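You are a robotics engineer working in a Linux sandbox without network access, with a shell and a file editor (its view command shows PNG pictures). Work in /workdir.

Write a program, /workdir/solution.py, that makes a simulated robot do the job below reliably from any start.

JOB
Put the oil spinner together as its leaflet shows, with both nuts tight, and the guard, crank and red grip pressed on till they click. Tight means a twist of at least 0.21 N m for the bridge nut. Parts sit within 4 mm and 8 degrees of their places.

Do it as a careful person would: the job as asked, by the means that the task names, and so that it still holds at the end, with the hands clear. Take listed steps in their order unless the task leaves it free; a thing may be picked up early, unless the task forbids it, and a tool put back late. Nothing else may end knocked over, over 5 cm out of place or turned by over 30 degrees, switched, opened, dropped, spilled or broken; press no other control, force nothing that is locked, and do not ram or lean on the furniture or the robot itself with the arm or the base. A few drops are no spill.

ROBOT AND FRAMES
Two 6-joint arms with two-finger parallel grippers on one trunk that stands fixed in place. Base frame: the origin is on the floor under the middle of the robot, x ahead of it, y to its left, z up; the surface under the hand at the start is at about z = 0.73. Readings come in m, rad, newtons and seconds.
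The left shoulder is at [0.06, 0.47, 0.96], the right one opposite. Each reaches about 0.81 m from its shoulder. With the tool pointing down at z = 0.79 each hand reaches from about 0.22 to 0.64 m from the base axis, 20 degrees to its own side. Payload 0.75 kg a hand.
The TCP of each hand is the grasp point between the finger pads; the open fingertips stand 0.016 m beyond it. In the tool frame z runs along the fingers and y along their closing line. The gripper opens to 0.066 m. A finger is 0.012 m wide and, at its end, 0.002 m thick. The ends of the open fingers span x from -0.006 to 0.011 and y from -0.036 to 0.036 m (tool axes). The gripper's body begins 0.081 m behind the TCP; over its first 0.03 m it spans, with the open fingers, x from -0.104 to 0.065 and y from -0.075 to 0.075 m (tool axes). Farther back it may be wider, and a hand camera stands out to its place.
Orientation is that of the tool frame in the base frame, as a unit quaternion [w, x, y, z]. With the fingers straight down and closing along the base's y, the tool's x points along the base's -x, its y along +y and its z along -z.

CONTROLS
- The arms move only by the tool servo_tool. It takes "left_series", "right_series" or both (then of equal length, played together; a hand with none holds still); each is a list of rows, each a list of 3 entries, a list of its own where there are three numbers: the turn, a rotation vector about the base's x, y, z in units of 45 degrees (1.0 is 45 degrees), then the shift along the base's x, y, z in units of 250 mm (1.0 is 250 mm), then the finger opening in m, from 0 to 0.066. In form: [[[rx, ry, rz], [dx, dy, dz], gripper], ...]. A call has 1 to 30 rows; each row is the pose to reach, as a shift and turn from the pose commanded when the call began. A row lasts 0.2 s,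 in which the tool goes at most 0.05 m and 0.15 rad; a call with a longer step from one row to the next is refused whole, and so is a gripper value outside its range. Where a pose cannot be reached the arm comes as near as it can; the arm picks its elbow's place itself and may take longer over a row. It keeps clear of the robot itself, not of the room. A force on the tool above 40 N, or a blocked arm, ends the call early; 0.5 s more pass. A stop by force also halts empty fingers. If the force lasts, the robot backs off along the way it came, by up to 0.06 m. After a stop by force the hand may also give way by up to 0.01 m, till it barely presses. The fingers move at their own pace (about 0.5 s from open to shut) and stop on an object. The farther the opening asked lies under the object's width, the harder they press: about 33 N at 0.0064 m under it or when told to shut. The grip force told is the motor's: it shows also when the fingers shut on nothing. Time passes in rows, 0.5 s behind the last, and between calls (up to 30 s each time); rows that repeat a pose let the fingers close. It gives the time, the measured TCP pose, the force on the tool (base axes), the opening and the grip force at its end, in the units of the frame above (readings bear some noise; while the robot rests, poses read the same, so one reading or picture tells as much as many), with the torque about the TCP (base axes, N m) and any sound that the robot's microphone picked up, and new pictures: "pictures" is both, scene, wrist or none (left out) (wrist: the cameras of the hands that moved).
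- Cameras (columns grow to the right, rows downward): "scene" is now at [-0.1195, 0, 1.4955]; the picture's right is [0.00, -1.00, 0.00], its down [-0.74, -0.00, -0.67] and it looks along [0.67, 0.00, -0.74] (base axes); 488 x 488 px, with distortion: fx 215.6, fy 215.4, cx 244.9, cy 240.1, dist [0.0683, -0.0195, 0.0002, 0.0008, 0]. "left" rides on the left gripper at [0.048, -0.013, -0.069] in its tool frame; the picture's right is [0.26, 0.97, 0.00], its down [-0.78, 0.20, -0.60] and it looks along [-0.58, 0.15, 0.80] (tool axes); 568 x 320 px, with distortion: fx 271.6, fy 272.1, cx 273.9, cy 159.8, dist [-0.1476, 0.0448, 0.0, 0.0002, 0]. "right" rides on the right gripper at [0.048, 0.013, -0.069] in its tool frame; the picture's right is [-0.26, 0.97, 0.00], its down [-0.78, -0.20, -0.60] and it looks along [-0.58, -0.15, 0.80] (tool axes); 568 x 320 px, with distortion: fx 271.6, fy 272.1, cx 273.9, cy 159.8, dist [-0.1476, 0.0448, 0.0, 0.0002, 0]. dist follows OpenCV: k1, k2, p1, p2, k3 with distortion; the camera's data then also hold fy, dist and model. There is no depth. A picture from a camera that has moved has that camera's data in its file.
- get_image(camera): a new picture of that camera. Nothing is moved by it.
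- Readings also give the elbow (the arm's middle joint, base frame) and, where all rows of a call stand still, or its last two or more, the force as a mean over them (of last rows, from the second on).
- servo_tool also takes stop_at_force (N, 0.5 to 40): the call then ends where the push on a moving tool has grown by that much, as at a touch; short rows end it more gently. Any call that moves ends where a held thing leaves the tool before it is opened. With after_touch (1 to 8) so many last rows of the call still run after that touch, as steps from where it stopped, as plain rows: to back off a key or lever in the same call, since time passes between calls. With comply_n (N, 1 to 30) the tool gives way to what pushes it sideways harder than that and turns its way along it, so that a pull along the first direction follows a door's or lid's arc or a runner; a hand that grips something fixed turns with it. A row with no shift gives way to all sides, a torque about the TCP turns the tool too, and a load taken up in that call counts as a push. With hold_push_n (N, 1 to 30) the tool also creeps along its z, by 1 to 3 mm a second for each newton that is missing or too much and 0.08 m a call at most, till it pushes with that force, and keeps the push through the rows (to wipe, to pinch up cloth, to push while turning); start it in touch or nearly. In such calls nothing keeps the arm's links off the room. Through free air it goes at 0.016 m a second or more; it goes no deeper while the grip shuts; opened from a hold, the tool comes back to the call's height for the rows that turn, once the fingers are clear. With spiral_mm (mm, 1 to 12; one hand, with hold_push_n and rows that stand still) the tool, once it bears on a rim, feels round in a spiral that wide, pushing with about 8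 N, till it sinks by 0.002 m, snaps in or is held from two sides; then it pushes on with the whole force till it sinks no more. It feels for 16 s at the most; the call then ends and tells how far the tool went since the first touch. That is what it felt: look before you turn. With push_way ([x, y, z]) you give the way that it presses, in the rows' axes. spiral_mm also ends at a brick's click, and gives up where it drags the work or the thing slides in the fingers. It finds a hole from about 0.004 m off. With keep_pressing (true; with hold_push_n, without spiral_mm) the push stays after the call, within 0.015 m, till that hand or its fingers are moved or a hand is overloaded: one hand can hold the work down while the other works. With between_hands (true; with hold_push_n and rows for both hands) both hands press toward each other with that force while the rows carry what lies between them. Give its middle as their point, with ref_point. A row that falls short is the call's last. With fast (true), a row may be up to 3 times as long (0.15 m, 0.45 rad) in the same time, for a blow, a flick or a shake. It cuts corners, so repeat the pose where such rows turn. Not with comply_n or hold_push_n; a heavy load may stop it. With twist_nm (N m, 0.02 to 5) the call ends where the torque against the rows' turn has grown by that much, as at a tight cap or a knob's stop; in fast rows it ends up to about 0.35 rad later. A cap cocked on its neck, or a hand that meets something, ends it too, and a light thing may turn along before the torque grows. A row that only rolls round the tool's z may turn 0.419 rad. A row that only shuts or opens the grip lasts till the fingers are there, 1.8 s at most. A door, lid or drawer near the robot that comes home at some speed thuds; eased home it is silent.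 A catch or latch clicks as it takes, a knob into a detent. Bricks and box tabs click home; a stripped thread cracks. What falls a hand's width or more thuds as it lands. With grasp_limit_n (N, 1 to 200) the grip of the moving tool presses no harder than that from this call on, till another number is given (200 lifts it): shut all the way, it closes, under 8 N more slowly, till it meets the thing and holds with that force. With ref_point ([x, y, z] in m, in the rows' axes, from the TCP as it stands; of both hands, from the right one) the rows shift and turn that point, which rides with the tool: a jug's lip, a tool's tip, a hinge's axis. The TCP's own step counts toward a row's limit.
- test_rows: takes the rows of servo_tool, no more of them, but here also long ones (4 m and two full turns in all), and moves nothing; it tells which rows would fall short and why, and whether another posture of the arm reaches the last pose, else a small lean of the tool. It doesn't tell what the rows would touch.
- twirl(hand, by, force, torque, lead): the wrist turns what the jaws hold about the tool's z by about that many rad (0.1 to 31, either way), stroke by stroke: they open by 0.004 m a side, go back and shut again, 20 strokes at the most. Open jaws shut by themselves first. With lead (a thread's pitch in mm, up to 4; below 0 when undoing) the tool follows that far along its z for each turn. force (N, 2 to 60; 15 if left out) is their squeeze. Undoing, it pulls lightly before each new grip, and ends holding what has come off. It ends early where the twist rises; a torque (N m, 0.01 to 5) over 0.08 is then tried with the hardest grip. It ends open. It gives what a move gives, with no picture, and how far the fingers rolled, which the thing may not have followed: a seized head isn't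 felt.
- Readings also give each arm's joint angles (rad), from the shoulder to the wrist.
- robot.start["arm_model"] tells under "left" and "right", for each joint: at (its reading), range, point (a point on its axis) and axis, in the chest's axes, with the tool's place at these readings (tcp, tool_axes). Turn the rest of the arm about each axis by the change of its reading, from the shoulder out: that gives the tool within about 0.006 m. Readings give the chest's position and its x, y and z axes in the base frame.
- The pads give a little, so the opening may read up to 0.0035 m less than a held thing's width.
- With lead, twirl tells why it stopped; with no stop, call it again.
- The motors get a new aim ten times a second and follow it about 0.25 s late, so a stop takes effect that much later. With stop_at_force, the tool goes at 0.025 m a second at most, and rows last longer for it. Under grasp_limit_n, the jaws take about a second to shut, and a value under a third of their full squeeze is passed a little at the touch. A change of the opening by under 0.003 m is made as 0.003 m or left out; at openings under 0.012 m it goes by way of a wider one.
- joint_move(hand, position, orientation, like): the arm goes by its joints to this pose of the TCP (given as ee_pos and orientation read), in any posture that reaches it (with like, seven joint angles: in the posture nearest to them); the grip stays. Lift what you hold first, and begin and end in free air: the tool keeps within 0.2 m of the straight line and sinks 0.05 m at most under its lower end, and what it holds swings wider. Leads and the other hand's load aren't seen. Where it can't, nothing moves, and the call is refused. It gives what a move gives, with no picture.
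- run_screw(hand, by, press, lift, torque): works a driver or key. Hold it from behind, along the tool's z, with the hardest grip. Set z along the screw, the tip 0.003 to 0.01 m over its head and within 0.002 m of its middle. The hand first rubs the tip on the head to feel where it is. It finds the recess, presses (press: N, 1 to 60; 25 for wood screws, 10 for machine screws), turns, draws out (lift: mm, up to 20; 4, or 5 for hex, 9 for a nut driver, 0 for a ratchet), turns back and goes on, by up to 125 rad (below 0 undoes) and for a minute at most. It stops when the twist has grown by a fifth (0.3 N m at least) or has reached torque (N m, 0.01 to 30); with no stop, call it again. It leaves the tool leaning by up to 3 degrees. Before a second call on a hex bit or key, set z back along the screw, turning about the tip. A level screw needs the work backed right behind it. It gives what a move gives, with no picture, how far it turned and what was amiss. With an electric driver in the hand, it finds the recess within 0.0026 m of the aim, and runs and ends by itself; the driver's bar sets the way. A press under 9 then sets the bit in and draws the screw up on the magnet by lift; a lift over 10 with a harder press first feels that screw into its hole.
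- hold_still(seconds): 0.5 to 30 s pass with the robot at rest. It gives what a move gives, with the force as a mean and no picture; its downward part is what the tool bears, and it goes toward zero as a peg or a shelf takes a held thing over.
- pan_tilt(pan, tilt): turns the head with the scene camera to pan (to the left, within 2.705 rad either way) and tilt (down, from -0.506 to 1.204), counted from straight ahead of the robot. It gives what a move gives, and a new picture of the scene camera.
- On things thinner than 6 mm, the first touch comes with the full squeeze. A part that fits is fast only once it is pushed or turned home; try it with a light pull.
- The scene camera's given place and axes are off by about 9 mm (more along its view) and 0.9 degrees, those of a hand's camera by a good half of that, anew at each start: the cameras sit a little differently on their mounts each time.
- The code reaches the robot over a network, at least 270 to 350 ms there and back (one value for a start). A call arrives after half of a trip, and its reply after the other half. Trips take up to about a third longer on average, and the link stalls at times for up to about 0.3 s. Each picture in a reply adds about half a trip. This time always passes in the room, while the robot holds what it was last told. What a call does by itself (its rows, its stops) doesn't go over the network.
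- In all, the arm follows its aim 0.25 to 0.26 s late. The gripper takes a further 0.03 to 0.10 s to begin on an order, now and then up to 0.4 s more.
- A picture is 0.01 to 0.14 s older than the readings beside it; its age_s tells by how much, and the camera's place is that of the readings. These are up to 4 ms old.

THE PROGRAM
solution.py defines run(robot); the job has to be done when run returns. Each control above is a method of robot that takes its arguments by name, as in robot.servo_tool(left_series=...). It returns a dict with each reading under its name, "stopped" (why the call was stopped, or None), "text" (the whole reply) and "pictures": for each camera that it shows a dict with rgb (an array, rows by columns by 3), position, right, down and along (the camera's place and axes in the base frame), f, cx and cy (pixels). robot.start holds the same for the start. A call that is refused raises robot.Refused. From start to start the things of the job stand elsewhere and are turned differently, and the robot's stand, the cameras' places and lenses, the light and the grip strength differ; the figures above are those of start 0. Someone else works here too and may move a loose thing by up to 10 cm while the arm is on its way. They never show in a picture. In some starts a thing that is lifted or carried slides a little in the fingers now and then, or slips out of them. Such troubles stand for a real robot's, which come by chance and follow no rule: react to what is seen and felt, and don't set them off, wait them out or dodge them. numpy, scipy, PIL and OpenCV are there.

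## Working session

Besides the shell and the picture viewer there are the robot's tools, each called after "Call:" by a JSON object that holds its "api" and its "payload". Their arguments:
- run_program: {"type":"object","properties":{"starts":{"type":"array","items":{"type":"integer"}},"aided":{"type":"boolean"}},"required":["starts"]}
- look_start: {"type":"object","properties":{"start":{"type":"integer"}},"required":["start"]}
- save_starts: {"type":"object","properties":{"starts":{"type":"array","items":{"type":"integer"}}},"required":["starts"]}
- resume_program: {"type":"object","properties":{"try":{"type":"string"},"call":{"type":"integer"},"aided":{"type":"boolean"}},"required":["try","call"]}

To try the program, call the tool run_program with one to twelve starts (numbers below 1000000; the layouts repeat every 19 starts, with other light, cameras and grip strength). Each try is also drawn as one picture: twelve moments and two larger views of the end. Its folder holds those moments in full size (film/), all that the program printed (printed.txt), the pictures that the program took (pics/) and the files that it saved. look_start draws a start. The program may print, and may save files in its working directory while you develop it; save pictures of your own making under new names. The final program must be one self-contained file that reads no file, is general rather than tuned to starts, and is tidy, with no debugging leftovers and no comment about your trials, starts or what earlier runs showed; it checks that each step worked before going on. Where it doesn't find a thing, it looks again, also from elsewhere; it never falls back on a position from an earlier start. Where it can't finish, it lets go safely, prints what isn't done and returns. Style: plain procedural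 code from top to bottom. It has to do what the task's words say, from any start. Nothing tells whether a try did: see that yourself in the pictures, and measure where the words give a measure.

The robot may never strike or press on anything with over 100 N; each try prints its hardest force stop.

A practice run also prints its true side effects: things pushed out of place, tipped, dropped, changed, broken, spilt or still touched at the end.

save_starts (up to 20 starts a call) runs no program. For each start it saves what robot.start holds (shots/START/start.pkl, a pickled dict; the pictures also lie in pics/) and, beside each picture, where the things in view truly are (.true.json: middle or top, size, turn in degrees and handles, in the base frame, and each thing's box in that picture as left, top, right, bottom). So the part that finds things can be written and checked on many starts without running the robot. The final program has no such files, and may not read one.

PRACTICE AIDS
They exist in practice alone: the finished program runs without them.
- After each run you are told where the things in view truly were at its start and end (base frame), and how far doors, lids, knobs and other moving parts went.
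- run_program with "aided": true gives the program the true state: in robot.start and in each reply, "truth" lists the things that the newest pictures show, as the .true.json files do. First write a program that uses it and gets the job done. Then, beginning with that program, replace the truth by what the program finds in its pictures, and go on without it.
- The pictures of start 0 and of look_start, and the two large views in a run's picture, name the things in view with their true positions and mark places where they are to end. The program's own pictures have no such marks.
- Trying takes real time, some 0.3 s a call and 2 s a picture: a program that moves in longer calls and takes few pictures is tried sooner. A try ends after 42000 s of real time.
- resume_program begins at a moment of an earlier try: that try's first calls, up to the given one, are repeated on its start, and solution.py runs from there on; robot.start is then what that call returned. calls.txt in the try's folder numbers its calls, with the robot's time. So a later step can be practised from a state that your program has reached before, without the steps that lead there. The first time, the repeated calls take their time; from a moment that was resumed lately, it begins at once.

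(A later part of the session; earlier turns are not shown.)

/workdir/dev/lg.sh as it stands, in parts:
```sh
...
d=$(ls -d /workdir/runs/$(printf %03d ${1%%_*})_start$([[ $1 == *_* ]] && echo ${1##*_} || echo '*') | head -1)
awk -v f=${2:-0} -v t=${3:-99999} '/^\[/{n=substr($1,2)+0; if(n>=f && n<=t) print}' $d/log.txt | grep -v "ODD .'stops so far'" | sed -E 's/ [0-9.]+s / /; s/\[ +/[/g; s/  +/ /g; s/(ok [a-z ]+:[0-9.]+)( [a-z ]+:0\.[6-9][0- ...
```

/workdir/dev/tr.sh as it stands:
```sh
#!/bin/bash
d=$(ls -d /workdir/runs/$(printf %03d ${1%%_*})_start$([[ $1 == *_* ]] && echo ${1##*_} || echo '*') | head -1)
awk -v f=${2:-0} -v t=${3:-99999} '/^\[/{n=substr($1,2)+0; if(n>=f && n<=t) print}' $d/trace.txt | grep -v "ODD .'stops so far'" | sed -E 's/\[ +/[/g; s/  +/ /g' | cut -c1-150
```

```bash
cd /workdir && dev/tr.sh 31_86 1120 1182; dev/tr.sh 31_86 1335 1362
```

```text
[1121] l glide want [-0.9 0.2 -11.0] miss [-0.2 0.4 -4.9] 0.3d z=191.4 F [13.2 -7.8 -1.1] 
[1121] >> slide_on bearing
[1122] l settle want [0.2 -0.4 3.9] miss [1.2 0.3 -1.7] 0.4d z=193.5 F [14.9 -9.4 0.0] 
[1125] l settle want [-1.1 -0.1 -0.5] miss [-1.4 0.0 -5.3] 0.7d z=187.9 F [10.1 -6.4 0.1] 
[1126] l settle want [1.4 -0.0 5.3] miss [0.1 -0.4 0.3] 0.6d z=193.5 F [8.1 -5.7 -3.4] 
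[1127] l settle want [-0.1 0.4 -0.3] miss [0.1 -0.3 0.6] 0.4d z=193.9 F [2.5 -1.7 0.4] 
[1128] l feed want [-0.0 0.1 -3.0] miss [0.4 -0.1 3.1] 0.5d z=194.0 F [2.2 -0.8 1.4] 
[1129] l feed want [-0.3 0.2 -2.0] miss [-2.1 0.5 -3.7] 0.7d z=188.3 F [-10.7 7.1 -1.5] push 3 bearing[581, 19, 937]T2
[1130] l feed want [1.6 -0.3 -3.0] miss [-1.0 -0.2 0.3] 0.2d z=185.6 F [13.6 -8.7 -0.5] 
[1133] l feed want [-0.2 -0.3 -3.0] miss [0.4 0.2 3.0] 0.2d z=185.5 F [13.7 -9.1 0.5] 
[1134] l feed want [-0.3 -0.3 -2.0] miss [0.0 0.4 2.0] 0.4d z=185.5 F [4.1 -2.2 5.2] push 3 bearing[581, 19, 935]T0
[1135] l feed want [-0.2 -0.4 -2.0] miss [0.3 0.1 1.5] 0.4d z=185.0 F [4.2 -3.1 8.5] push 6 bearing[581, 19, 934]T0
[1136] l feed want [-0.2 -0.2 -2.0] miss [0.5 0.4 1.3] 0.4d z=184.3 F [2.9 -2.4 10.3] push 9 bearing[582, 19, 933]T0
[1136] >> let_go bearing
[1137] l EASE moved [-0.3 -0.2 -0.0] open 28.8 F [-9.2 6.0 -2.9] T [-4. -17. 10.] lag [0 -3 12 9 -12 -7]
[1138] l SET_GRIP moved [0.1 -0.0 0.8] open 39.6 F [-5.7 3.6 -1.8] T [12. 5. -12.] lag [0 -3 14 9 -12 -7]
[1139] l glide want [-2.6 7.3 17.8] miss [0.7 -0.5 -0.7] 0.3d z=220.0 F [13.1 -9.3 -0.7] 
[1140] l glide want [-3.3 7.8 18.5] miss [0.3 -0.1 -0.3] 0.3d z=238.2 F [11.0 -8.0 -0.2] 
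[1142] >> press_top bearing
[1147] r SET_GRIP moved [-0.4 0.4 -0.0] open 18.6 F [-7.2 -6.3 -1.4] T [8. 2. -2.] lag [1 12 -5 -4 4 7]
[1148] r glide want [-0.8 0.4 -9.1] miss [-0.2 1.6 1.9] 0.3d z=232.4 F [8.4 7.5 2.8] 
[1149] r glide want [-0.6 -1.2 -11.0] miss [0.1 0.6 0.7] 0.2d z=222.0 F [6.3 6.4 0.9] 
[1150] r settle want [-0.1 -0.6 -3.7] miss [-0.6 -0.4 -3.0] 0.5d z=215.3 F [11.4 10.9 2.0] 
[1151] r settle want [0.6 0.4 3.0] miss [-0.4 -0.2 -3.3] 0.2d z=215.1 F [14.0 12.3 2.5] 
[1152] r settle want [0.4 0.2 3.3] miss [0.6 1.7 2.6] 0.7d z=221.0 F [14.5 11.6 1.6] 
[1153] r settle want [-0.6 -1.7 -2.6] miss [-0.7 -0.4 -3.7] 0.3d z=214.7 F [12.1 10.3 0.8] 
[1154] r settle want [0.7 0.4 3.7] miss [-1.9 0.3 -3.2] 0.5d z=215.2 F [-8.5 -6.7 -2.4] 
[1155] r settle want [1.9 -0.3 3.2] miss [-0.1 1.0 3.9] 0.4d z=222.3 F [-11.5 -10.0 -2.4] 
[1156] r settle want [0.1 -1.0 -3.9] miss [0.2 0.6 3.4] 0.3d z=221.7 F [-1.7 -1.5 1.1] 
[1157] r settle want [-0.2 -0.6 -3.4] miss [0.2 0.5 1.8] 0.2d z=220.2 F [-3.3 -2.8 1.0] 
[1158] r feed want [-0.2 -0.5 -3.0] miss [-0.6 1.3 2.8] 0.3d z=220.1 F [8.5 7.3 2.5] 
[1159] r feed want [0.6 -1.3 -2.0] miss [-1.9 -0.7 -3.1] 0.8d z=215.0 F [1.4 1.5 1.3] push 3 bearing[582, 19, 933]T1
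[1160] r feed want [1.9 0.7 -2.9] miss [-0.6 0.3 2.9] 0.2d z=215.0 F [8.2 8.6 1.9] 
[1161] r feed want [0.6 -0.3 -2.0] miss [-0.2 0.3 1.7] 0.1d z=214.7 F [0.7 1.9 7.4] push 3 bearing[582, 19, 933]T0
[1162] r feed want [-0.5 -0.9 -3.0] miss [0.7 1.2 3.0] 0.4d z=214.7 F [10.2 9.9 2.4] 
[1163] r feed want [-0.7 -1.3 -2.0] miss [-1.2 -0.5 1.9] 0.5d z=214.6 F [-0.1 -1.0 3.0] push 3 bearing[580, 17, 933]T2
[1164] r feed want [0.4 0.0 -2.0] miss [-0.6 -0.8 1.3] 0.2d z=213.9 F [0.8 1.3 6.3] push 6 bearing[580, 17, 933]T6
[1165] r feed want [0.7 0.6 -2.0] miss [-1.1 -0.4 -1.2] 0.2d z=210.7 F [4.9 3.2 16.4] push 9 bearing[581, 18, 930]T14
[1166] r feed want [1.0 0.5 -3.0] miss [-0.1 -0.1 3.0] 0.1d z=210.7 F [1.9 0.0 13.0] push 6 bearing[582, 18, 930]T13
[1167] r feed want [0.1 0.1 -2.0] miss [-1.3 -0.7 1.7] 0.2d z=210.4 F [-7.9 -6.1 13.0] push 9 bearing[581, 18, 930]T13
[1168] r feed want [1.3 0.7 -2.0] miss [-1.1 -0.9 1.9] 0.2d z=210.3 F [-6.9 -6.9 15.3] push 12 bearing[581, 17, 930]T13
[1169] r feed want [1.1 0.8 -2.0] miss [-1.1 -0.9 1.9] 0.1d z=210.2 F [0.6 1.2 20.7] push 15 bearing[581, 17, 930]T13
[1170] r feed want [1.1 0.9 -2.0] miss [-1.6 -1.5 1.9] 0.5d z=210.1 F [-11.7 -10.2 21.3] push 18 bearing[580, 17, 930]T14
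[1171] r feed want [1.6 1.5 -2.0] miss [-1.5 -1.2 1.9] 0.6d z=210.0 F [4.5 3.3 28.3] push 21 bearing[580, 17, 930]T13
[1172] r feed want [1.5 1.2 -2.0] miss [-1.5 -1.3 1.6] 0.7d z=209.6 F [1.2 0.7 31.6] push 24 bearing[580, 17, 929]T13
[1173] r EASE moved [-0.0 -0.1 0.3] open 18.6 F [-1.3 -1.0 1.3] T [9. -21. -3.] lag [0 3 -7 -1 6 0]
[1174] r SET_GRIP moved [0.1 -0.1 0.0] open 18.6 F [-2.2 -1.4 1.5] T [14. -22. 0.] lag [0 3 -5 -1 6 0]
[1175] r glide want [-5.6 -5.4 17.8] miss [-0.5 0.0 -9.6] 0.9d z=218.2 F [10.4 9.4 -1.7] 
[1176] r glide want [-5.1 -5.4 27.4] miss [-0.7 -0.4 -2.3] 0.5d z=243.3 F [14.0 11.8 1.7] 
[1178] l SET_GRIP moved [1.1 -1.1 0.4] open 65.7 F [-5.7 4.1 -0.3] T [6. -1. -3.] lag [2 8 0 0 -1 -2]
[1181] r SET_GRIP moved [0.1 -0.5 1.3] open 66.0 F [-3.5 -3.1 -3.5] T [11. -17. 1.] lag [-1 0 4 0 -7 3]
[1182] >> inspect bearing
[1182] >> recover bearing
[1336] r SET_GRIP moved [0.0 -0.1 0.0] open 19.5 F [-2.2 -2.2 1.0] T [-3. -5. -3.] lag [1 9 0 -4 2 8]
[1337] r glide want [0.1 0.7 -7.7] miss [-0.7 -0.9 -1.2] 0.1d z=225.2 F [1.5 2.7 4.1] 
[1338] r glide want [0.8 1.5 -6.5] miss [0.8 0.1 -2.4] 0.2d z=216.3 F [-9.9 -10.5 -0.3] 
[1339] r glide want [-0.6 0.6 -5.3] miss [0.2 -0.3 -3.5] 0.4d z=207.6 F [-4.9 -7.1 0.4] 
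[1340] r feed want [-0.2 0.3 -3.0] miss [-0.0 1.3 4.0] 0.0d z=208.5 F [-1.1 -1.2 1.0] 
[1341] r feed want [0.0 -1.3 -2.0] miss [-1.3 0.6 -1.8] 0.3d z=204.8 F [7.2 7.7 1.5] push 3 bearing[582, 18, 923]T5
[1342] r feed want [1.3 -0.6 -3.0] miss [-0.4 2.2 2.6] 0.5d z=204.4 F [2.5 3.2 5.8] 
[1343] r feed want [0.4 -2.2 -2.0] miss [-0.5 2.1 1.9] 0.5d z=204.3 F [8.1 8.1 3.4] push 3 bearing[582, 18, 923]T5
[1344] r feed want [0.4 -2.2 -3.0] miss [-0.2 1.5 3.0] 0.4d z=204.3 F [3.5 5.6 2.4] 
[1345] r feed want [0.3 -1.5 -2.0] miss [-0.5 1.7 1.9] 0.4d z=204.2 F [6.5 7.5 7.5] push 3 bearing[582, 18, 923]T5
[1346] r feed want [0.4 -1.7 -2.0] miss [-1.3 0.8 1.9] 0.3d z=204.1 F [8.1 7.9 10.8] push 6 bearing[581, 17, 923]T6
[1347] r feed want [1.1 -0.9 -2.0] miss [-1.3 0.8 1.9] 0.1d z=204.0 F [-0.7 -0.6 11.7] push 9 bearing[581, 17, 923]T6
[1348] r feed want [1.3 -0.9 -2.0] miss [-1.1 0.9 1.8] 0.3d z=203.8 F [5.7 5.9 18.3] push 12 bearing[581, 17, 923]T6
[1349] r feed want [1.1 -0.9 -2.0] miss [-1.7 1.1 1.8] 0.4d z=203.6 F [-7.3 -7.0 17.3] push 15 bearing[580, 17, 923]T6
[1350] r feed want [1.7 -1.1 -2.0] miss [-1.5 1.2 1.8] 0.3d z=203.4 F [7.1 7.9 24.9] push 18 bearing[580, 17, 923]T6
[1351] r feed want [1.5 -1.2 -2.0] miss [-4.8 -2.0 -19.1] 2.5d z=182.3 F [2.7 4.3 18.3] push 21 bearing[581, 17, 902]T5
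[1352] r feed want [4.7 1.5 -3.1] miss [-1.8 0.4 1.9] 0.4d z=181.1 F [4.3 5.9 23.0] push 18 bearing[581, 18, 900]T0
[1353] r feed want [1.8 -0.2 -2.0] miss [-1.8 -0.6 1.8] 0.5d z=180.9 F [-11.4 -11.1 24.5] push 21 bearing[581, 18, 900]T0
[1354] r feed want [1.8 0.4 -2.0] miss [-1.4 -0.3 2.0] 0.7d z=180.9 F [-8.2 -7.4 28.8] push 24 bearing[581, 18, 900]T0
[1355] r EASE moved [-0.1 0.6 0.9] open 19.2 F [1.5 1.0 1.8] T [-2. -5. 2.] lag [0 2 -3 0 7 2]
[1356] r SET_GRIP moved [0.0 0.0 0.0] open 19.2 F [1.0 1.4 2.2] T [1. -5. 0.] lag [0 2 -3 0 7 2]
[1357] r glide want [-7.3 -4.0 17.1] miss [1.4 -0.3 -4.8] 0.3d z=194.1 F [10.3 11.6 -1.7] 
[1358] r glide want [-8.8 -3.8 21.9] miss [-0.3 0.3 -4.0] 0.6d z=212.0 F [10.6 10.9 -1.3] 
[1362] r SET_GRIP moved [0.1 0.0 0.0] open 66.0 F [1.7 1.0 2.7] T [-6. 17. 8.] lag [-1 11 10 1 -6 -4]
```

```bash
cd /workdir && for s in 76 77 80 81 83 84 88; do echo == $s; awk '/>> install bearing/,/>> install crank/' runs/031_start$s/log.txt | grep "PLAN\|bearing@base\|MOVED" | sed -E 's/ x2=[0-9]+//; s/ [0-9.]+s / /' | awk '/PLAN/||/MOVED/||/ lr ok/' | cut -c1-150 | awk '!(/lr ok/ && p==$1){print} {p=$1}' | sed -n '1,3p;$p'; done
```

```text
== 76
[853] PLAN bearing left seat  | strain 0.2 az -60 slant 20 at [501.0 417.6 738.1] | strain 0.1 az -90 slant 20 at [431.9 15.8 888.9] 0.2s
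[895] obs190 lr ok bearing:0.85 bearing@base [431.8  15.3 932.5] tilt 0.4 | err [-2.2 -5.7 -0.5] T0 Y46
[930] obs193 lr ok bearing:0.86 bearing@base [431.7  15.4 926.8] tilt 8.4 | err [-2.3 -4.6 -0.2] T8 Y46
[1010] obs203 lr ok bearing:0.86 bearing@base [432.9  15.  899.9] tilt 1.0 | err [-2.1 -5.  -0.1] T0 Y44
== 77
[903] PLAN bearing left seat  | strain 0.3 az -70 slant 20 at [417.1 478.8 737.9] | strain 0.1 az -89 slant 20 at [483.1 73.2 889.0] 0.2s
[950] obs197 lr ok bearing:0.87 bearing@base [483.8  72.9 932.6] tilt 0.4 | err [ 0.8  1.9 -0.4] T1 Y166
[972] MOVED bearing [0.483, 0.071, 0.933] [0.483, 0.071, 0.929] tilt 10
[1031] obs205 lr ok bearing:0.83 bearing@base [484.   72.4 899.9] tilt 0.8 | err [ 1.   1.4 -0.1] T0 Y165
== 80
[1013] PLAN bearing left seat  | strain 0.0 az -30 slant 40 at [381.8 316.9 737.9] | strain 0.5 az 91 slant 40 at [480.5 -29.1 889.0] 0.2s
[1057] obs233 lr ok bearing:0.82 bearing@base [480.5 -28.8 932.2] tilt 1.4 | err [-2.5  1.2 -0.8] T1 Y-86
[1095] obs236 lr ok bearing:0.86 bearing@base [479.8 -29.2 928.7] tilt 11.5 | err [-2.2  0.8 -0.3] T12 Y-87
[1279] obs261 lr ok bearing:0.82 bearing@base [481.2 -28.8 900.3] tilt 1.8 | err [-2.8  1.2 -0.7] T2 Y-89
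== 81
[848] PLAN bearing left seat  | strain 0.0 az -30 slant 30 at [294.4 321.3 737.9] | strain 0.4 az 89 slant 30 at [431.7 -31.3 888.9] 0.2s
[889] obs189 lr ok bearing:0.86 bearing@base [430.5 -31.8 932. ] tilt 1.2 | err [-3.5 -0.8 -1. ] T1 Y-112
[908] MOVED bearing [0.435, -0.03, 0.933] [0.434, -0.031, 0.927] tilt 8
[931] obs192 lr ok bearing:0.86 bearing@base [431.7 -31.5 899.9] tilt 1.5 | err [-3.3 -0.5 -0.1] T0 Y-112
== 83
[1192] PLAN bearing left seat  | strain 0.0 az 0 slant 40 at [366.6 492.1 737.9] | strain 0.6 az 91 slant 40 at [580.0 122.8 888.9] 0.6s
[1241] obs234 lr ok bearing:0.84 bearing@base [580.1 122.7 930.7] tilt 1.2 | err [-2.9  0.7 -0.3] T1 Y-70
[1267] MOVED bearing [0.582, 0.122, 0.928] [0.582, 0.122, 0.923] tilt 6
[1283] obs237 lr ok bearing:0.81 bearing@base [579.5 123.4 899.8] tilt 0.6 | err [-2.5  1.4 -0.2] T0 Y-74
== 84
[1331] PLAN bearing left seat  | strain 0.1 az -42 slant 45 at [549.1 373.5 737.9] | strain 1.3 az -38 slant 45 at [587.2 15.6 888.8] 0.4s
[1381] obs253 lr ok bearing:0.86 bearing@base [585.9  16.  933. ] tilt 0.5 | err [ 1.9  2.  -1. ] T0 Y54
[1416] obs256 lr ok bearing:0.86 bearing@base [585.7  15.1 928.3] tilt 11.0 | err [1.7 2.1 0.3] T11 Y55
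[1570] obs276 lr ok bearing:0.82 bearing@base [586.4  15.6 899.9] tilt 1.2 | err [ 2.4  2.6 -0.1] T0 Y57
== 88
[1067] PLAN bearing left seat  | strain 0.3 az -91 slant 14 at [430.7 452.3 737.6] | strain 1.8 az -79 slant 50 at [585.8 18.0 888.9] 0.6s
[1118] obs210 lr ok bearing:0.85 bearing@base [586.8  18.4 933.2] tilt 0.1 | err [ 2.8 -0.6 -0.8] T1 Y-105
[1150] obs213 lr ok bearing:0.85 bearing@base [585.4  17.6 929. ] tilt 12.3 | err [ 3.4 -0.4 -0. ] T12 Y-106
[1260] obs228 lr ok bearing:0.81 bearing@base [586.   18.2 900. ] tilt 0.5 | err [ 3.  -0.8 -0. ] T0 Y-103
```

```bash
cd /workdir && for r in 031_start81 031_start83 030_start75 031_start76 031_start77; do echo == $r; awk '/>> slide_on bearing/,/>> install crank/' runs/$r/trace.txt | grep "push\|>> press" | sed -E 's/ want [^m]*miss/ /; s/\[ +/[/g; s/  +/ /g; s/feed//; s/bearing\[/[/' | cut -c1-110; done
```

```text
== 031_start81
[880] l  [-0.4 -0.3 1.9] 0.2d z=185.2 F [-5.0 5.3 4.5] push 3 [434, -31, 934]T1
[881] l  [-0.3 -0.6 1.6] 0.3d z=184.8 F [-2.9 2.7 9.3] push 6 [434, -32, 934]T1
[882] l  [-0.6 0.0 0.5] 0.2d z=183.3 F [5.6 -5.4 13.1] push 9 [434, -31, 933]T1
[889] >> press_top bearing
[901] r  [-0.9 -0.5 -0.3] 0.2d z=213.4 F [-1.9 -2.5 2.0] push 3 [434, -31, 933]T1
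[903] r  [-0.2 0.1 1.7] 0.2d z=213.0 F [-4.2 -4.8 5.8] push 3 [434, -30, 933]T1
[905] r  [0.0 0.1 1.9] 0.2d z=213.3 F [-5.2 -6.8 3.5] push 3 [435, -30, 933]T1
[906] r  [-0.0 0.1 1.7] 0.3d z=213.1 F [-4.4 -5.8 8.1] push 6 [435, -30, 933]T0
[907] r  [-0.1 0.2 2.0] 0.1d z=213.1 F [3.9 4.4 12.2] push 9 [435, -30, 933]T0
[908] r  [-1.4 -1.2 -4.1] 1.1d z=207.0 F [-4.5 -6.9 12.6] push 12 [434, -31, 927]T8
[909] r  [-1.0 -0.4 2.9] 0.5d z=206.9 F [4.5 6.4 11.0] push 9 [434, -31, 927]T7
[910] r  [-1.0 -0.6 2.0] 0.3d z=206.9 F [0.2 0.4 11.6] push 12 [434, -31, 927]T7
[911] r  [-0.8 -0.8 -1.7] 0.5d z=203.2 F [1.7 3.6 20.9] push 15 [434, -31, 923]T5
[912] r  [-1.1 -0.7 3.0] 0.2d z=203.3 F [3.8 5.8 14.1] push 12 [434, -31, 923]T5
[913] r  [-0.9 -0.8 1.9] 0.2d z=203.2 F [-2.8 -3.3 19.4] push 15 [434, -31, 923]T5
[914] r  [-1.3 -1.3 -10.0] 1.3d z=191.2 F [0.0 -0.1 16.6] push 18 [434, -32, 911]T4
[915] r  [-1.0 -0.7 2.0] 0.2d z=190.3 F [4.8 6.3 16.3] push 15 [434, -31, 910]T3
[916] r  [-0.4 -0.6 -7.1] 0.9d z=181.1 F [-1.6 -1.4 16.0] push 18 [434, -31, 901]T3
[917] r  [-0.5 -0.5 3.1] 0.1d z=181.3 F [5.4 6.0 15.0] push 15 [434, -31, 901]T3
[918] r  [0.1 -0.3 1.0] 0.2d z=180.3 F [-3.3 -3.9 21.5] push 18 [434, -31, 900]T0
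[919] r  [-0.1 -0.2 2.1] 0.2d z=180.4 F [7.1 7.9 23.0] push 21 [434, -31, 900]T0
[920] r  [-0.0 -0.2 1.9] 0.2d z=180.2 F [-0.6 -0.6 26.2] push 24 [434, -31, 900]T0
== 031_start83
[1227] l  [-0.5 -0.9 0.9] 0.2d z=185.5 F [-3.9 0.3 1.5] push 3 [584, 122, 935]T1
[1231] l  [0.2 0.3 1.9] 0.4d z=185.4 F [12.6 -4.7 5.1] push 3 [583, 122, 934]T2
[1232] l  [0.3 -0.2 1.6] 0.4d z=185.0 F [-10.1 4.3 5.3] push 6 [583, 122, 934]T1
[1233] l  [0.1 -0.0 0.2] 0.2d z=183.1 F [-0.3 0.6 11.1] push 9 [583, 122, 933]T1
[1234] l  [0.8 -0.7 1.8] 0.5d z=182.0 F [7.9 -2.0 12.5] push 6 [583, 121, 932]T2
[1235] l  [0.3 -0.5 1.9] 0.6d z=181.9 F [-7.4 3.0 11.1] push 9 [583, 121, 931]T1
[1241] >> press_top bearing
[1257] l  [0.9 0.4 1.7] 0.5d z=212.5 F [5.6 -5.4 10.5] push 3 [584, 122, 931]T1
[1259] l  [0.5 -0.1 2.0] 0.4d z=212.6 F [3.3 -2.1 8.3] push 3 [583, 121, 931]T1
[1260] l  [0.7 0.1 1.8] 0.2d z=212.4 F [-6.7 4.8 7.7] push 6 [584, 121, 931]T1
[1261] l  [-0.3 0.5 1.5] 0.2d z=211.8 F [6.8 -6.9 13.2] push 9 [583, 122, 931]T4
[1262] l  [-0.6 -1.1 -1.5] 0.5d z=208.3 F [-7.4 5.0 14.6] push 12 [583, 121, 928]T9
[1263] l  [-0.2 -0.3 3.3] 0.2d z=208.6 F [3.8 -3.7 12.7] push 9 [583, 121, 928]T9
[1264] l  [-0.2 -0.3 1.6] 0.1d z=208.2 F [-1.2 0.7 18.9] push 12 [583, 121, 928]T9
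[1265] l  [-0.9 0.2 2.0] 0.1d z=208.2 F [4.3 -6.3 20.1] push 15 [582, 122, 928]T9
[1266] l  [-0.7 0.2 1.5] 0.3d z=207.7 F [-7.5 5.4 22.3] push 18 [582, 122, 928]T9
[1267] l  [-0.6 0.6 -2.5] 0.6d z=203.3 F [-1.4 -0.1 20.6] push 21 [582, 122, 923]T6
[1268] l  [-0.9 0.5 3.2] 0.2d z=203.5 F [2.5 -2.0 18.2] push 18 [582, 122, 923]T6
[1269] l  [-1.4 0.1 -19.5] 2.0d z=182.0 F [2.6 -3.5 15.8] push 21 [582, 122, 901]T3
[1270] l  [-0.9 1.0 2.1] 0.4d z=181.0 F [4.6 -5.0 19.8] push 18 [582, 122, 900]T0
[1271] l  [-1.0 0.8 1.6] 0.5d z=180.6 F [-9.6 7.1 26.3] push 21 [582, 122, 900]T0
[1272] l  [-0.7 0.4 1.9] 0.7d z=180.6 F [4.5 -7.2 35.5] push 24 [582, 122, 900]T0
== 030_start75
[1064] r  [0.7 0.7 1.8] 0.6d z=184.7 F [-7.1 -3.4 4.9] push 3 [584, -31, 934]T1
[1065] r  [0.6 0.6 1.8] 0.4d z=184.5 F [-10.3 -6.7 6.0] push 6 [585, -31, 934]T0
[1066] r  [0.9 0.0 1.1] 0.2d z=183.6 F [7.7 4.7 6.5] push 9 [585, -32, 933]T0
[1072] >> press_top bearing
[1089] r  [0.2 0.7 2.0] 0.5d z=214.2 F [3.1 4.3 7.9] push 3 [585, -32, 933]T1
[1091] r  [-1.2 -1.2 1.7] 0.1d z=214.0 F [-4.8 -4.7 2.9] push 3 [584, -33, 933]T2
[1092] r  [-0.2 0.2 1.4] 0.2d z=213.4 F [-5.5 -4.5 8.3] push 6 [584, -32, 932]T5
[1093] r  [-1.8 -0.4 -2.1] 0.2d z=209.3 F [-4.0 -4.1 10.7] push 9 [584, -32, 929]T11
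[1094] r  [-0.3 0.2 2.9] 0.2d z=209.2 F [-7.4 -5.8 9.6] push 6 [585, -32, 928]T8
[1095] r  [-0.3 -0.1 1.7] 0.1d z=208.9 F [-3.1 -3.6 11.8] push 9 [585, -32, 928]T8
[1096] r  [-0.8 -0.4 0.9] 0.1d z=207.8 F [0.2 -0.1 16.4] push 12 [584, -32, 927]T9
[1097] r  [-2.1 -1.1 -2.0] 0.4d z=203.8 F [-2.6 -3.1 16.3] push 15 [583, -33, 923]T7
[1098] r  [-0.8 -0.2 3.1] 0.4d z=204.0 F [-0.5 -0.2 16.6] push 12 [584, -32, 923]T6
[1099] r  [-0.6 -0.1 2.0] 0.4d z=204.0 F [1.6 2.2 17.7] push 15 [584, -32, 923]T6
[1100] r  [-0.6 -0.2 1.8] 0.2d z=203.8 F [-3.0 -3.9 21.7] push 18 [584, -32, 923]T6
[1101] r  [-0.7 -0.3 1.9] 0.2d z=203.7 F [-3.4 -2.5 26.8] push 21 [584, -32, 923]T6
[1102] r  [-0.9 -0.7 2.0] 0.2d z=203.7 F [-6.2 -6.7 28.5] push 24 [584, -33, 923]T7
[1110] >> press_top bearing
[1123] r  [1.0 0.3 1.7] 0.6d z=204.6 F [4.9 6.1 8.9] push 3 [585, -32, 923]T6
[1125] r  [0.8 0.4 1.9] 0.3d z=204.9 F [-2.7 -2.3 8.3] push 3 [585, -32, 923]T6
[1126] r  [-0.5 -0.2 1.6] 0.2d z=204.4 F [-1.3 -1.8 7.2] push 6 [584, -32, 923]T6
[1127] r  [0.5 0.3 1.9] 0.2d z=204.3 F [-0.3 -1.7 13.1] push 9 [584, -32, 923]T6
[1128] r  [-0.7 0.3 -4.5] 0.2d z=197.8 F [3.3 3.9 14.3] push 12 [584, -32, 916]T4
[1129] r  [0.4 -0.6 -0.4] 0.2d z=194.4 F [6.5 7.0 14.5] push 9 [584, -33, 913]T4
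[1130] r  [0.2 0.5 1.6] 0.4d z=192.1 F [-4.8 -4.2 10.6] push 6 [584, -32, 911]T4
[1131] r  [0.3 0.6 4.9] 0.5d z=192.0 F [-1.3 0.5 11.9] push 3 [584, -32, 911]T3
[1132] r  [0.3 0.4 2.1] 0.4d z=192.1 F [-5.6 -5.6 7.7] push 6 [584, -32, 911]T3
[1133] r  [0.3 0.3 1.8] 0.4d z=191.9 F [-0.1 -0.7 13.4] push 9 [584, -32, 911]T3
[1134] r  [-0.4 -0.0 -1.8] 0.1d z=188.1 F [4.3 3.9 14.6] push 12 [584, -32, 907]T4
[1135] r  [-0.1 -0.3 -0.4] 0.4d z=184.7 F [6.6 7.1 14.4] push 9 [584, -33, 903]T4
[1136] r  [-0.0 0.1 3.8] 0.4d z=184.5 F [-4.3 -4.9 9.4] push 6 [584, -32, 903]T4
[1137] r  [0.2 -0.0 1.7] 0.3d z=184.1 F [-2.9 -3.3 12.5] push 9 [584, -33, 903]T4
[1138] r  [-0.0 -0.2 0.7] 0.4d z=182.8 F [-0.9 -2.1 13.3] push 12 [584, -33, 901]T4
[1139] r  [-0.0 -0.0 1.8] 0.4d z=182.6 F [1.7 0.7 17.6] push 15 [584, -33, 901]T3
[1140] r  [-0.0 -0.0 1.2] 0.3d z=181.9 F [3.8 4.0 21.5] push 18 [583, -33, 901]T1
[1141] r  [0.0 0.1 1.7] 0.2d z=181.6 F [0.5 1.3 24.2] push 21 [583, -33, 900]T0
[1142] r  [-0.3 -0.7 2.1] 0.6d z=181.6 F [-2.4 -5.2 25.4] push 24 [583, -33, 900]T0
== 031_start76
[886] l  [-0.5 0.4 1.9] 0.2d z=185.7 F [-4.8 6.4 2.5] push 3 [434, 21, 935]T0
[887] l  [0.3 0.1 1.6] 0.2d z=185.3 F [5.5 -7.4 7.9] push 6 [434, 21, 934]T0
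[888] l  [-0.4 0.2 0.9] 0.2d z=184.2 F [-4.5 5.8 8.3] push 9 [434, 21, 933]T0
[895] >> press_top bearing
[907] l  [-0.4 -0.3 0.2] 0.3d z=213.5 F [4.2 -6.6 11.0] push 3 [434, 20, 933]T1
[909] l  [-0.5 0.3 0.2] 0.0d z=213.8 F [6.9 -9.8 4.3] push 3 [434, 21, 933]T2
[911] l  [-0.0 0.1 2.0] 0.1d z=213.7 F [-5.0 6.9 2.2] push 3 [434, 21, 933]T2
[913] l  [0.4 -0.6 2.0] 0.2d z=213.7 F [2.7 -3.7 6.5] push 3 [435, 20, 933]T1
[914] l  [-0.5 -0.2 1.2] 0.4d z=212.9 F [2.4 -4.5 13.5] push 6 [434, 20, 932]T6
[915] l  [-1.1 0.4 1.2] 0.2d z=212.1 F [2.6 -3.5 14.7] push 9 [434, 20, 932]T10
[916] l  [-1.4 0.1 1.1] 0.2d z=211.3 F [-2.1 2.3 15.1] push 12 [434, 20, 931]T12
[917] l  [-1.3 0.5 0.9] 0.2d z=210.1 F [-1.8 3.1 21.0] push 15 [434, 20, 930]T13
[918] l  [-1.3 0.6 1.8] 0.4d z=210.0 F [-5.0 6.7 21.9] push 18 [434, 20, 930]T13
[919] l  [-1.6 0.9 1.9] 0.5d z=209.9 F [-6.6 9.7 21.9] push 21 [433, 21, 930]T12
[920] l  [-1.5 1.4 0.0] 0.4d z=208.0 F [4.5 -6.5 29.4] push 24 [433, 21, 928]T9
[934] >> press_top bearing
[944] l  [0.3 0.9 -1.7] 0.7d z=209.2 F [-5.3 6.1 1.7] push 3 [434, 21, 927]T8
[946] l  [1.6 0.0 1.8] 0.6d z=208.6 F [-1.2 1.4 6.0] push 3 [435, 20, 927]T7
[948] l  [0.4 -0.1 1.5] 0.3d z=208.5 F [-5.5 6.4 5.2] push 3 [435, 19, 927]T5
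[949] l  [0.8 0.1 1.6] 0.4d z=208.0 F [3.0 -2.7 14.5] push 6 [435, 19, 927]T5
[950] l  [0.5 0.2 1.2] 0.1d z=207.2 F [1.7 -2.5 16.0] push 9 [435, 19, 926]T6
[951] l  [-0.9 1.4 0.3] 0.3d z=205.5 F [1.4 -0.6 16.8] push 12 [434, 21, 925]T7
[952] l  [-0.2 1.1 0.4] 0.3d z=203.9 F [-0.9 1.7 20.3] push 15 [434, 21, 923]T7
[953] l  [0.2 0.6 2.0] 0.1d z=203.9 F [3.4 -3.2 26.6] push 18 [434, 20, 923]T6
[954] l  [0.1 0.8 2.0] 0.2d z=203.9 F [-4.1 5.9 26.7] push 21 [434, 20, 923]T6
[955] l  [0.5 0.7 2.1] 0.3d z=204.0 F [-0.7 2.2 33.6] push 24 [434, 20, 923]T6
[969] >> press_top bearing
[981] l  [0.5 0.0 1.9] 0.2d z=204.3 F [1.5 -1.6 7.8] push 3 [434, 19, 923]T6
[983] l  [0.2 -0.1 2.0] 0.3d z=204.1 F [-5.8 6.7 6.0] push 3 [435, 19, 923]T5
[984] l  [0.1 0.2 2.1] 0.3d z=204.2 F [-1.2 1.5 10.0] push 6 [435, 19, 923]T5
[985] l  [0.1 0.1 1.9] 0.2d z=204.1 F [0.2 0.0 15.0] push 9 [435, 19, 923]T5
[986] l  [-0.2 0.6 -0.8] 0.4d z=201.3 F [-3.1 2.2 16.8] push 12 [434, 20, 920]T5
[987] l  [0.7 -0.3 2.1] 0.2d z=200.4 F [2.4 -3.1 16.8] push 9 [435, 19, 919]T4
[988] l  [-0.4 1.2 -1.5] 0.3d z=196.9 F [0.4 -1.7 17.5] push 12 [434, 20, 916]T4
[989] l  [0.7 -0.3 1.8] 0.3d z=195.7 F [1.0 -2.2 16.8] push 9 [435, 19, 915]T3
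[990] l  [-0.2 0.7 -0.3] 0.6d z=193.4 F [-3.2 3.7 15.5] push 12 [434, 20, 912]T4
[991] l  [0.2 0.3 3.0] 0.3d z=193.4 F [4.6 -3.9 14.3] push 9 [434, 20, 912]T4
[992] l  [-0.3 1.3 -2.1] 0.6d z=189.2 F [-2.8 2.6 15.6] push 12 [434, 21, 908]T4
[993] l  [0.8 1.0 2.2] 0.2d z=188.4 F [1.6 -1.3 16.9] push 9 [435, 20, 907]T3
[994] l  [-0.0 1.2 -2.4] 0.5d z=184.0 F [-0.2 2.0 15.1] push 12 [434, 21, 903]T4
[995] l  [0.4 1.2 2.0] 0.2d z=183.0 F [0.9 -0.6 17.5] push 9 [435, 21, 902]T3
[996] l  [0.6 0.8 1.2] 0.3d z=182.2 F [1.5 -2.1 18.8] push 12 [435, 20, 901]T2
[997] l  [0.6 0.6 1.3] 0.3d z=181.6 F [-0.9 2.3 23.7] push 15 [434, 20, 900]T0
[998] l  [0.5 0.7 2.2] 0.1d z=181.7 F [-0.5 1.7 22.8] push 18 [434, 20, 900]T0
[999] l  [0.6 0.8 1.9] 0.1d z=181.6 F [3.6 -1.2 26.6] push 21 [434, 20, 900]T0
[1000] l  [0.6 0.9 2.0] 0.3d z=181.6 F [2.2 -2.5 31.5] push 24 [434, 20, 900]T0
== 031_start77
[936] l  [0.9 0.0 1.2] 0.2d z=185.5 F [9.4 -7.9 6.5] push 3 [484, 70, 935]T0
[937] l  [-0.5 0.8 0.9] 0.3d z=185.2 F [9.2 -6.5 9.1] push 6 [483, 71, 934]T0
[941] l  [0.0 0.8 1.7] 0.2d z=185.2 F [-6.7 4.2 2.8] push 3 [483, 71, 934]T1
[942] l  [0.2 -0.5 1.9] 0.4d z=185.1 F [2.2 -1.6 11.2] push 6 [483, 71, 934]T0
[943] l  [0.2 0.3 1.1] 0.2d z=184.2 F [-2.7 1.0 12.5] push 9 [483, 71, 933]T0
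[950] >> press_top bearing
[967] l  [0.2 -0.8 1.7] 0.4d z=213.3 F [4.2 -4.4 9.5] push 3 [483, 71, 933]T0
[969] l  [1.0 -0.6 1.9] 0.5d z=213.3 F [-7.9 8.0 4.1] push 3 [484, 71, 933]T1
[970] l  [0.4 -0.1 1.8] 0.1d z=213.1 F [-1.6 0.9 10.3] push 6 [483, 71, 933]T0
[971] l  [0.4 -0.3 1.6] 0.2d z=212.7 F [6.3 -5.0 14.1] push 9 [483, 71, 933]T1
[972] l  [-0.5 1.1 -2.2] 0.2d z=208.5 F [-2.2 3.1 14.8] push 12 [483, 71, 929]T10
[973] l  [-1.0 2.1 3.1] 0.1d z=208.6 F [7.0 -6.2 13.2] push 9 [482, 72, 929]T11
[974] l  [-0.5 2.0 1.8] 0.1d z=208.4 F [0.7 -0.2 17.8] push 12 [482, 72, 929]T11
[975] l  [-0.1 1.7 2.1] 0.2d z=208.5 F [-6.2 5.6 17.9] push 15 [483, 72, 929]T11
[976] l  [-0.2 1.4 0.1] 0.0d z=206.6 F [4.1 -4.3 26.2] push 18 [483, 72, 927]T8
[977] l  [-0.3 1.2 -0.8] 0.1d z=203.8 F [3.1 -2.6 25.2] push 21 [482, 72, 924]T6
[978] l  [0.4 0.3 2.0] 0.3d z=202.8 F [3.6 -2.7 24.8] push 18 [483, 71, 923]T6
[979] l  [0.2 0.3 1.9] 0.3d z=202.7 F [-1.5 2.7 26.5] push 21 [483, 71, 923]T6
[980] l  [0.0 0.4 2.0] 0.2d z=202.7 F [-2.7 2.2 30.6] push 24 [483, 71, 923]T6
[994] >> press_top bearing
[1006] l  [0.1 -0.9 1.8] 0.4d z=204.4 F [1.0 -3.0 7.8] push 3 [483, 70, 923]T4
[1008] l  [0.5 -0.5 1.5] 0.3d z=204.0 F [-1.2 1.1 7.7] push 3 [484, 70, 923]T2
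[1009] l  [-0.0 -0.1 1.6] 0.1d z=203.6 F [-5.9 7.4 6.8] push 6 [484, 70, 923]T2
[1010] l  [0.1 -0.2 1.1] 0.4d z=202.7 F [-1.9 2.2 15.4] push 9 [484, 70, 922]T4
[1011] l  [-0.1 0.0 1.7] 0.3d z=202.4 F [0.2 1.1 17.3] push 12 [484, 70, 922]T4
[1012] l  [-0.3 0.4 0.2] 0.1d z=200.6 F [-1.6 1.3 19.7] push 15 [483, 71, 920]T4
[1013] l  [-1.0 0.9 -6.4] 0.6d z=192.2 F [3.6 -5.2 21.2] push 18 [482, 72, 912]T4
[1014] l  [-0.8 0.7 2.8] 0.5d z=192.0 F [3.1 -3.8 16.5] push 15 [482, 71, 911]T4
[1015] l  [-1.1 0.0 -2.3] 0.4d z=187.7 F [-3.3 5.3 16.6] push 18 [482, 71, 907]T4
[1016] l  [-1.0 0.3 3.0] 0.1d z=187.7 F [4.9 -7.3 18.1] push 15 [482, 71, 907]T4
[1017] l  [-1.0 0.2 -2.4] 0.5d z=183.3 F [-1.6 1.5 19.1] push 18 [482, 71, 903]T4
[1018] l  [-0.4 0.1 1.7] 0.2d z=182.0 F [4.3 -5.3 21.2] push 15 [483, 71, 902]T3
[1019] l  [0.1 0.6 1.3] 0.0d z=181.3 F [5.5 -6.7 23.4] push 18 [483, 71, 901]T1
[1020] l  [0.1 0.2 1.7] 0.2d z=181.0 F [1.2 -3.1 27.7] push 21 [483, 71, 900]T0
[1021] l  [-0.1 0.2 2.0] 0.2d z=181.0 F [-1.7 2.7 26.3] push 24 [483, 71, 900]T0
```

```bash
cd /workdir && for r in runs/029_* runs/028_*; do if grep -q "slide_on bearing" $r/trace.txt 2>/dev/null; then echo == $r; grep "PLAN bearing" $r/log.txt | head -1 | cut -c1-150;  awk '/>> slide_on bearing/,/>> install crank/' $r/trace.txt | grep "push\|>> \|GRIP" | sed -E 's/ want [^m]*miss/ /; s/\[ +/[/g; s/  +/ /g; s/feed//; s/bearing\[/[/' | cut -c1-110 | head -24; awk '/>> slide_on bearing/,/>> install crank/' $r/log.txt | grep obs | head -5 | cut -c1-170; fi; done
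```

```text
== runs/028_start42
[1128] PLAN bearing left seat  | strain 0.0 az -30 slant 40 at [381.2 317.8 737.9] | strain 0.5 az 95 slant 40 at [481.8 -28.4 888.5] 0.2s
[1147] >> slide_on bearing
[1161] l  [-0.2 -0.7 1.9] 0.4d z=185.1 F [-6.1 5.0 3.1] push 3 [485, -31, 934]T2
[1162] l  [-0.3 0.3 1.7] 0.2d z=184.8 F [-3.7 3.1 5.3] push 6 [485, -30, 934]T2
[1163] l  [0.0 -0.5 0.4] 0.4d z=183.2 F [7.7 -7.0 14.0] push 9 [485, -30, 933]T2
[1175] l  [-0.6 0.9 0.3] 0.4d z=188.3 F [-5.6 5.5 -3.3] push 3 [485, -30, 937]T2
[1177] l  [-1.1 1.1 -2.3] 0.6d z=184.4 F [-11.0 9.8 -4.4] push 3 [485, -29, 933]T2
[1179] l  [-0.7 -0.3 1.7] 0.6d z=183.9 F [-7.8 6.5 -1.4] push 3 [485, -31, 933]T2
[1180] l  [-0.2 -0.3 1.9] 0.3d z=183.8 F [1.7 -1.4 6.0] push 6 [485, -31, 933]T1
[1181] l  [-0.3 -0.7 1.9] 0.4d z=183.7 F [6.0 -3.9 9.8] push 9 [485, -31, 933]T1
[1194] l  [-0.7 1.0 -1.2] 0.4d z=189.0 F [-0.5 0.6 -2.5] push 3 [486, -29, 938]T2
[1197] l  [0.1 0.3 1.6] 0.3d z=184.7 F [-2.0 2.6 -1.3] push 3 [486, -30, 934]T2
[1198] l  [-1.0 -0.7 1.7] 0.5d z=184.4 F [7.0 -6.4 6.1] push 6 [485, -31, 933]T1
[1199] l  [-1.0 0.2 1.7] 0.3d z=184.0 F [1.8 -0.9 8.3] push 9 [484, -30, 933]T1
[1209] l  [-0.2 0.1 1.9] 0.4d z=184.9 F [-2.6 1.8 -2.3] push 3 [484, -30, 934]T2
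[1210] l  [-0.1 0.1 1.7] 0.1d z=184.6 F [2.5 -2.8 4.1] push 6 [484, -30, 933]T2
[1211] l  [-0.5 0.4 1.4] 0.4d z=183.9 F [-0.6 -0.4 7.5] push 9 [484, -29, 933]T2
[1223] l  [-0.2 0.5 -0.9] 0.2d z=190.8 F [-8.0 6.7 -3.9] push 3 [485, -30, 939]T1
[1227] l  [0.2 -0.5 1.4] 0.2d z=184.8 F [-7.7 6.7 -1.2] push 3 [486, -31, 933]T1
[1228] l  [-0.2 -0.2 1.9] 0.2d z=184.7 F [3.4 -2.8 5.7] push 6 [485, -31, 933]T1
[1229] l  [-0.1 -0.6 1.5] 0.4d z=184.2 F [-0.7 0.5 11.0] push 9 [485, -31, 933]T1
[1241] l  [0.2 0.3 0.2] 0.2d z=189.8 F [-3.2 2.7 -1.6] push 3 [485, -31, 939]T1
[1245] l  [-0.1 -0.3 2.3] 0.4d z=185.2 F [-4.3 5.2 1.0] push 3 [486, -32, 934]T1
[1246] l  [0.0 -0.0 1.8] 0.4d z=185.0 F [5.3 -3.1 9.6] push 6 [486, -32, 934]T1
[1247] l  [0.1 -0.1 1.9] 0.4d z=184.9 F [1.8 -0.4 11.3] push 9 [486, -32, 934]T1
[1150] obs220 lr ok bearing:0.77 base:0.82 lid:0.84 basket:0.49 bridge:0.91 guard:0.77 pan:0.71 cup:0.47 bush:0.00 right nut:0.32 left nut:0.53 x2=2 2.0s bearing@left [48
[1165] obs221 lr ok bearing:0.78 base:0.82 lid:0.85 basket:0.42 bridge:0.90 guard:0.76 pan:0.70 cup:0.48 bush:0.00 right nut:0.36 left nut:0.50 x2=2 2.0s bearing@left [48
[1172] obs222 lr ok bearing:0.72 base:0.81 lid:0.58 basket:0.37 bridge:0.92 guard:0.72 pan:0.72 cup:0.48 bush:0.00 right nut:0.35 left nut:0.51 x2=2 2.4s bearing@left [48
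[1183] obs223 lr ok bearing:0.78 base:0.81 lid:0.85 basket:0.41 bridge:0.92 guard:0.77 pan:0.72 cup:0.48 bush:0.00 right nut:0.39 left nut:0.49 x2=2 2.4s bearing@left [48
[1188] obs224 lr ok bearing:0.74 base:0.81 lid:0.49 basket:0.35 bridge:0.91 guard:0.73 pan:0.71 cup:0.48 bush:0.00 right nut:0.37 left nut:0.48 x2=1 2.4s bearing@left [48
== runs/028_start43
[1013] PLAN bearing left seat  | strain 0.0 az -30 slant 20 at [294.9 322.1 737.9] | strain 0.7 az 91 slant 20 at [416.4 -19.6 888.4] 0.1s
[1034] >> slide_on bearing
[1042] l  [0.6 -0.7 1.3] 0.5d z=185.7 F [-7.4 6.7 0.3] push 3 [420, -21, 935]T1
[1043] l  [0.4 -0.8 1.6] 0.3d z=185.3 F [-6.4 7.9 5.3] push 6 [420, -21, 934]T1
[1044] l  [-0.2 -0.0 0.8] 0.1d z=184.1 F [6.7 -7.8 9.6] push 9 [419, -20, 933]T1
[1056] l  [-0.1 0.3 -0.1] 0.1d z=184.2 F [-4.8 6.6 4.1] push 3 [420, -20, 933]T1
[1058] l  [0.7 -0.9 1.9] 0.3d z=184.1 F [0.3 0.9 8.2] push 3 [420, -21, 933]T1
[1059] l  [0.3 -0.9 1.5] 0.4d z=183.6 F [2.1 -1.5 9.7] push 6 [420, -21, 933]T1
[1060] l  [-0.0 0.8 1.2] 0.2d z=182.8 F [-3.9 6.2 8.8] push 9 [419, -20, 932]T0
[1072] l  [-0.4 0.1 1.8] 0.4d z=182.0 F [-7.6 9.5 -1.1] push 3 [421, -21, 932]T4
[1073] l  [-0.4 0.4 2.0] 0.2d z=182.0 F [7.8 -8.9 6.3] push 6 [420, -21, 931]T4
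[1074] l  [-0.4 0.8 1.9] 0.2d z=182.0 F [-0.4 -0.4 5.4] push 9 [420, -20, 931]T4
[1091] l  [-0.2 0.1 0.5] 0.1d z=189.6 F [-8.8 9.0 -5.1] push 3 [418, -21, 939]T2
[1096] l  [-0.2 0.3 2.0] 0.2d z=182.3 F [-7.6 8.4 -1.8] push 3 [419, -21, 932]T3
[1097] l  [0.4 -0.2 1.9] 0.3d z=182.2 F [2.4 -1.0 8.2] push 6 [419, -21, 932]T3
[1098] l  [-0.0 -0.1 1.9] 0.3d z=182.1 F [1.3 0.2 9.3] push 9 [419, -21, 932]T3
[1116] l  [-0.4 0.3 2.0] 0.4d z=182.9 F [-7.6 8.5 -4.9] push 3 [419, -19, 932]T3
[1117] l  [-0.2 0.7 2.0] 0.2d z=182.9 F [-5.9 5.2 -0.8] push 6 [418, -18, 932]T3
[1118] l  [-0.2 -0.0 1.9] 0.4d z=182.8 F [9.1 -9.2 6.5] push 9 [418, -18, 932]T2
[1131] l  [-1.0 2.0 -3.2] 0.4d z=186.0 F [-4.8 4.9 -4.2] push 3 [419, -20, 935]T2
[1134] l  [-0.6 0.4 1.8] 0.2d z=183.6 F [-7.0 7.8 -3.8] push 3 [419, -20, 933]T1
[1135] l  [0.4 -0.3 1.8] 0.3d z=183.4 F [3.4 -2.5 8.6] push 6 [420, -21, 933]T1
[1136] l  [-0.2 0.7 1.9] 0.2d z=183.3 F [-4.3 4.5 6.0] push 9 [419, -20, 933]T1
[1138] >> recover bearing
[1141] >> put_down bearing
[1037] obs222 lr ok bearing:0.73 base:0.84 lid:0.88 basket:0.54 guard:0.85 cup:0.45 bush:0.00 right nut:0.79 left nut:0.63 pan:0.84 bridge:0.73 x2=1 1.9s bearing@left [41
[1046] obs223 lr ok bearing:0.81 base:0.85 lid:0.88 basket:0.49 guard:0.85 cup:0.43 bush:0.00 right nut:0.72 left nut:0.66 pan:0.83 bridge:0.73 x2=1 1.0s bearing@left [41
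[1051] obs224 lr ok bearing:0.75 base:0.83 lid:0.40 basket:0.40 guard:0.85 cup:0.44 bush:0.00 right nut:0.76 left nut:0.63 pan:0.83 bridge:0.74 x2=2 2.0s bearing@left [41
[1062] obs225 lr ok bearing:0.79 base:0.85 lid:0.88 basket:0.50 guard:0.85 cup:0.43 bush:0.00 right nut:0.72 left nut:0.64 pan:0.84 bridge:0.68 x2=4 1.0s bearing@left [41
[1066] obs226 lr ok bearing:0.76 base:0.83 lid:0.44 basket:0.42 guard:0.85 cup:0.42 bush:0.00 right nut:0.69 left nut:0.61 pan:0.83 bridge:0.74 x2=3 2.0s bearing@left [41
```

```bash
cd /workdir && for r in runs/029_* runs/030_*; do if grep -q "slide_on bearing" $r/log.txt 2>/dev/null; then echo == $r; ls $r | tr '\n' ' '; fi; done
```

```text
== runs/030_start75
calls.txt film.png log.txt printed.txt solution.py trace.txt # NOTES (dev)
```

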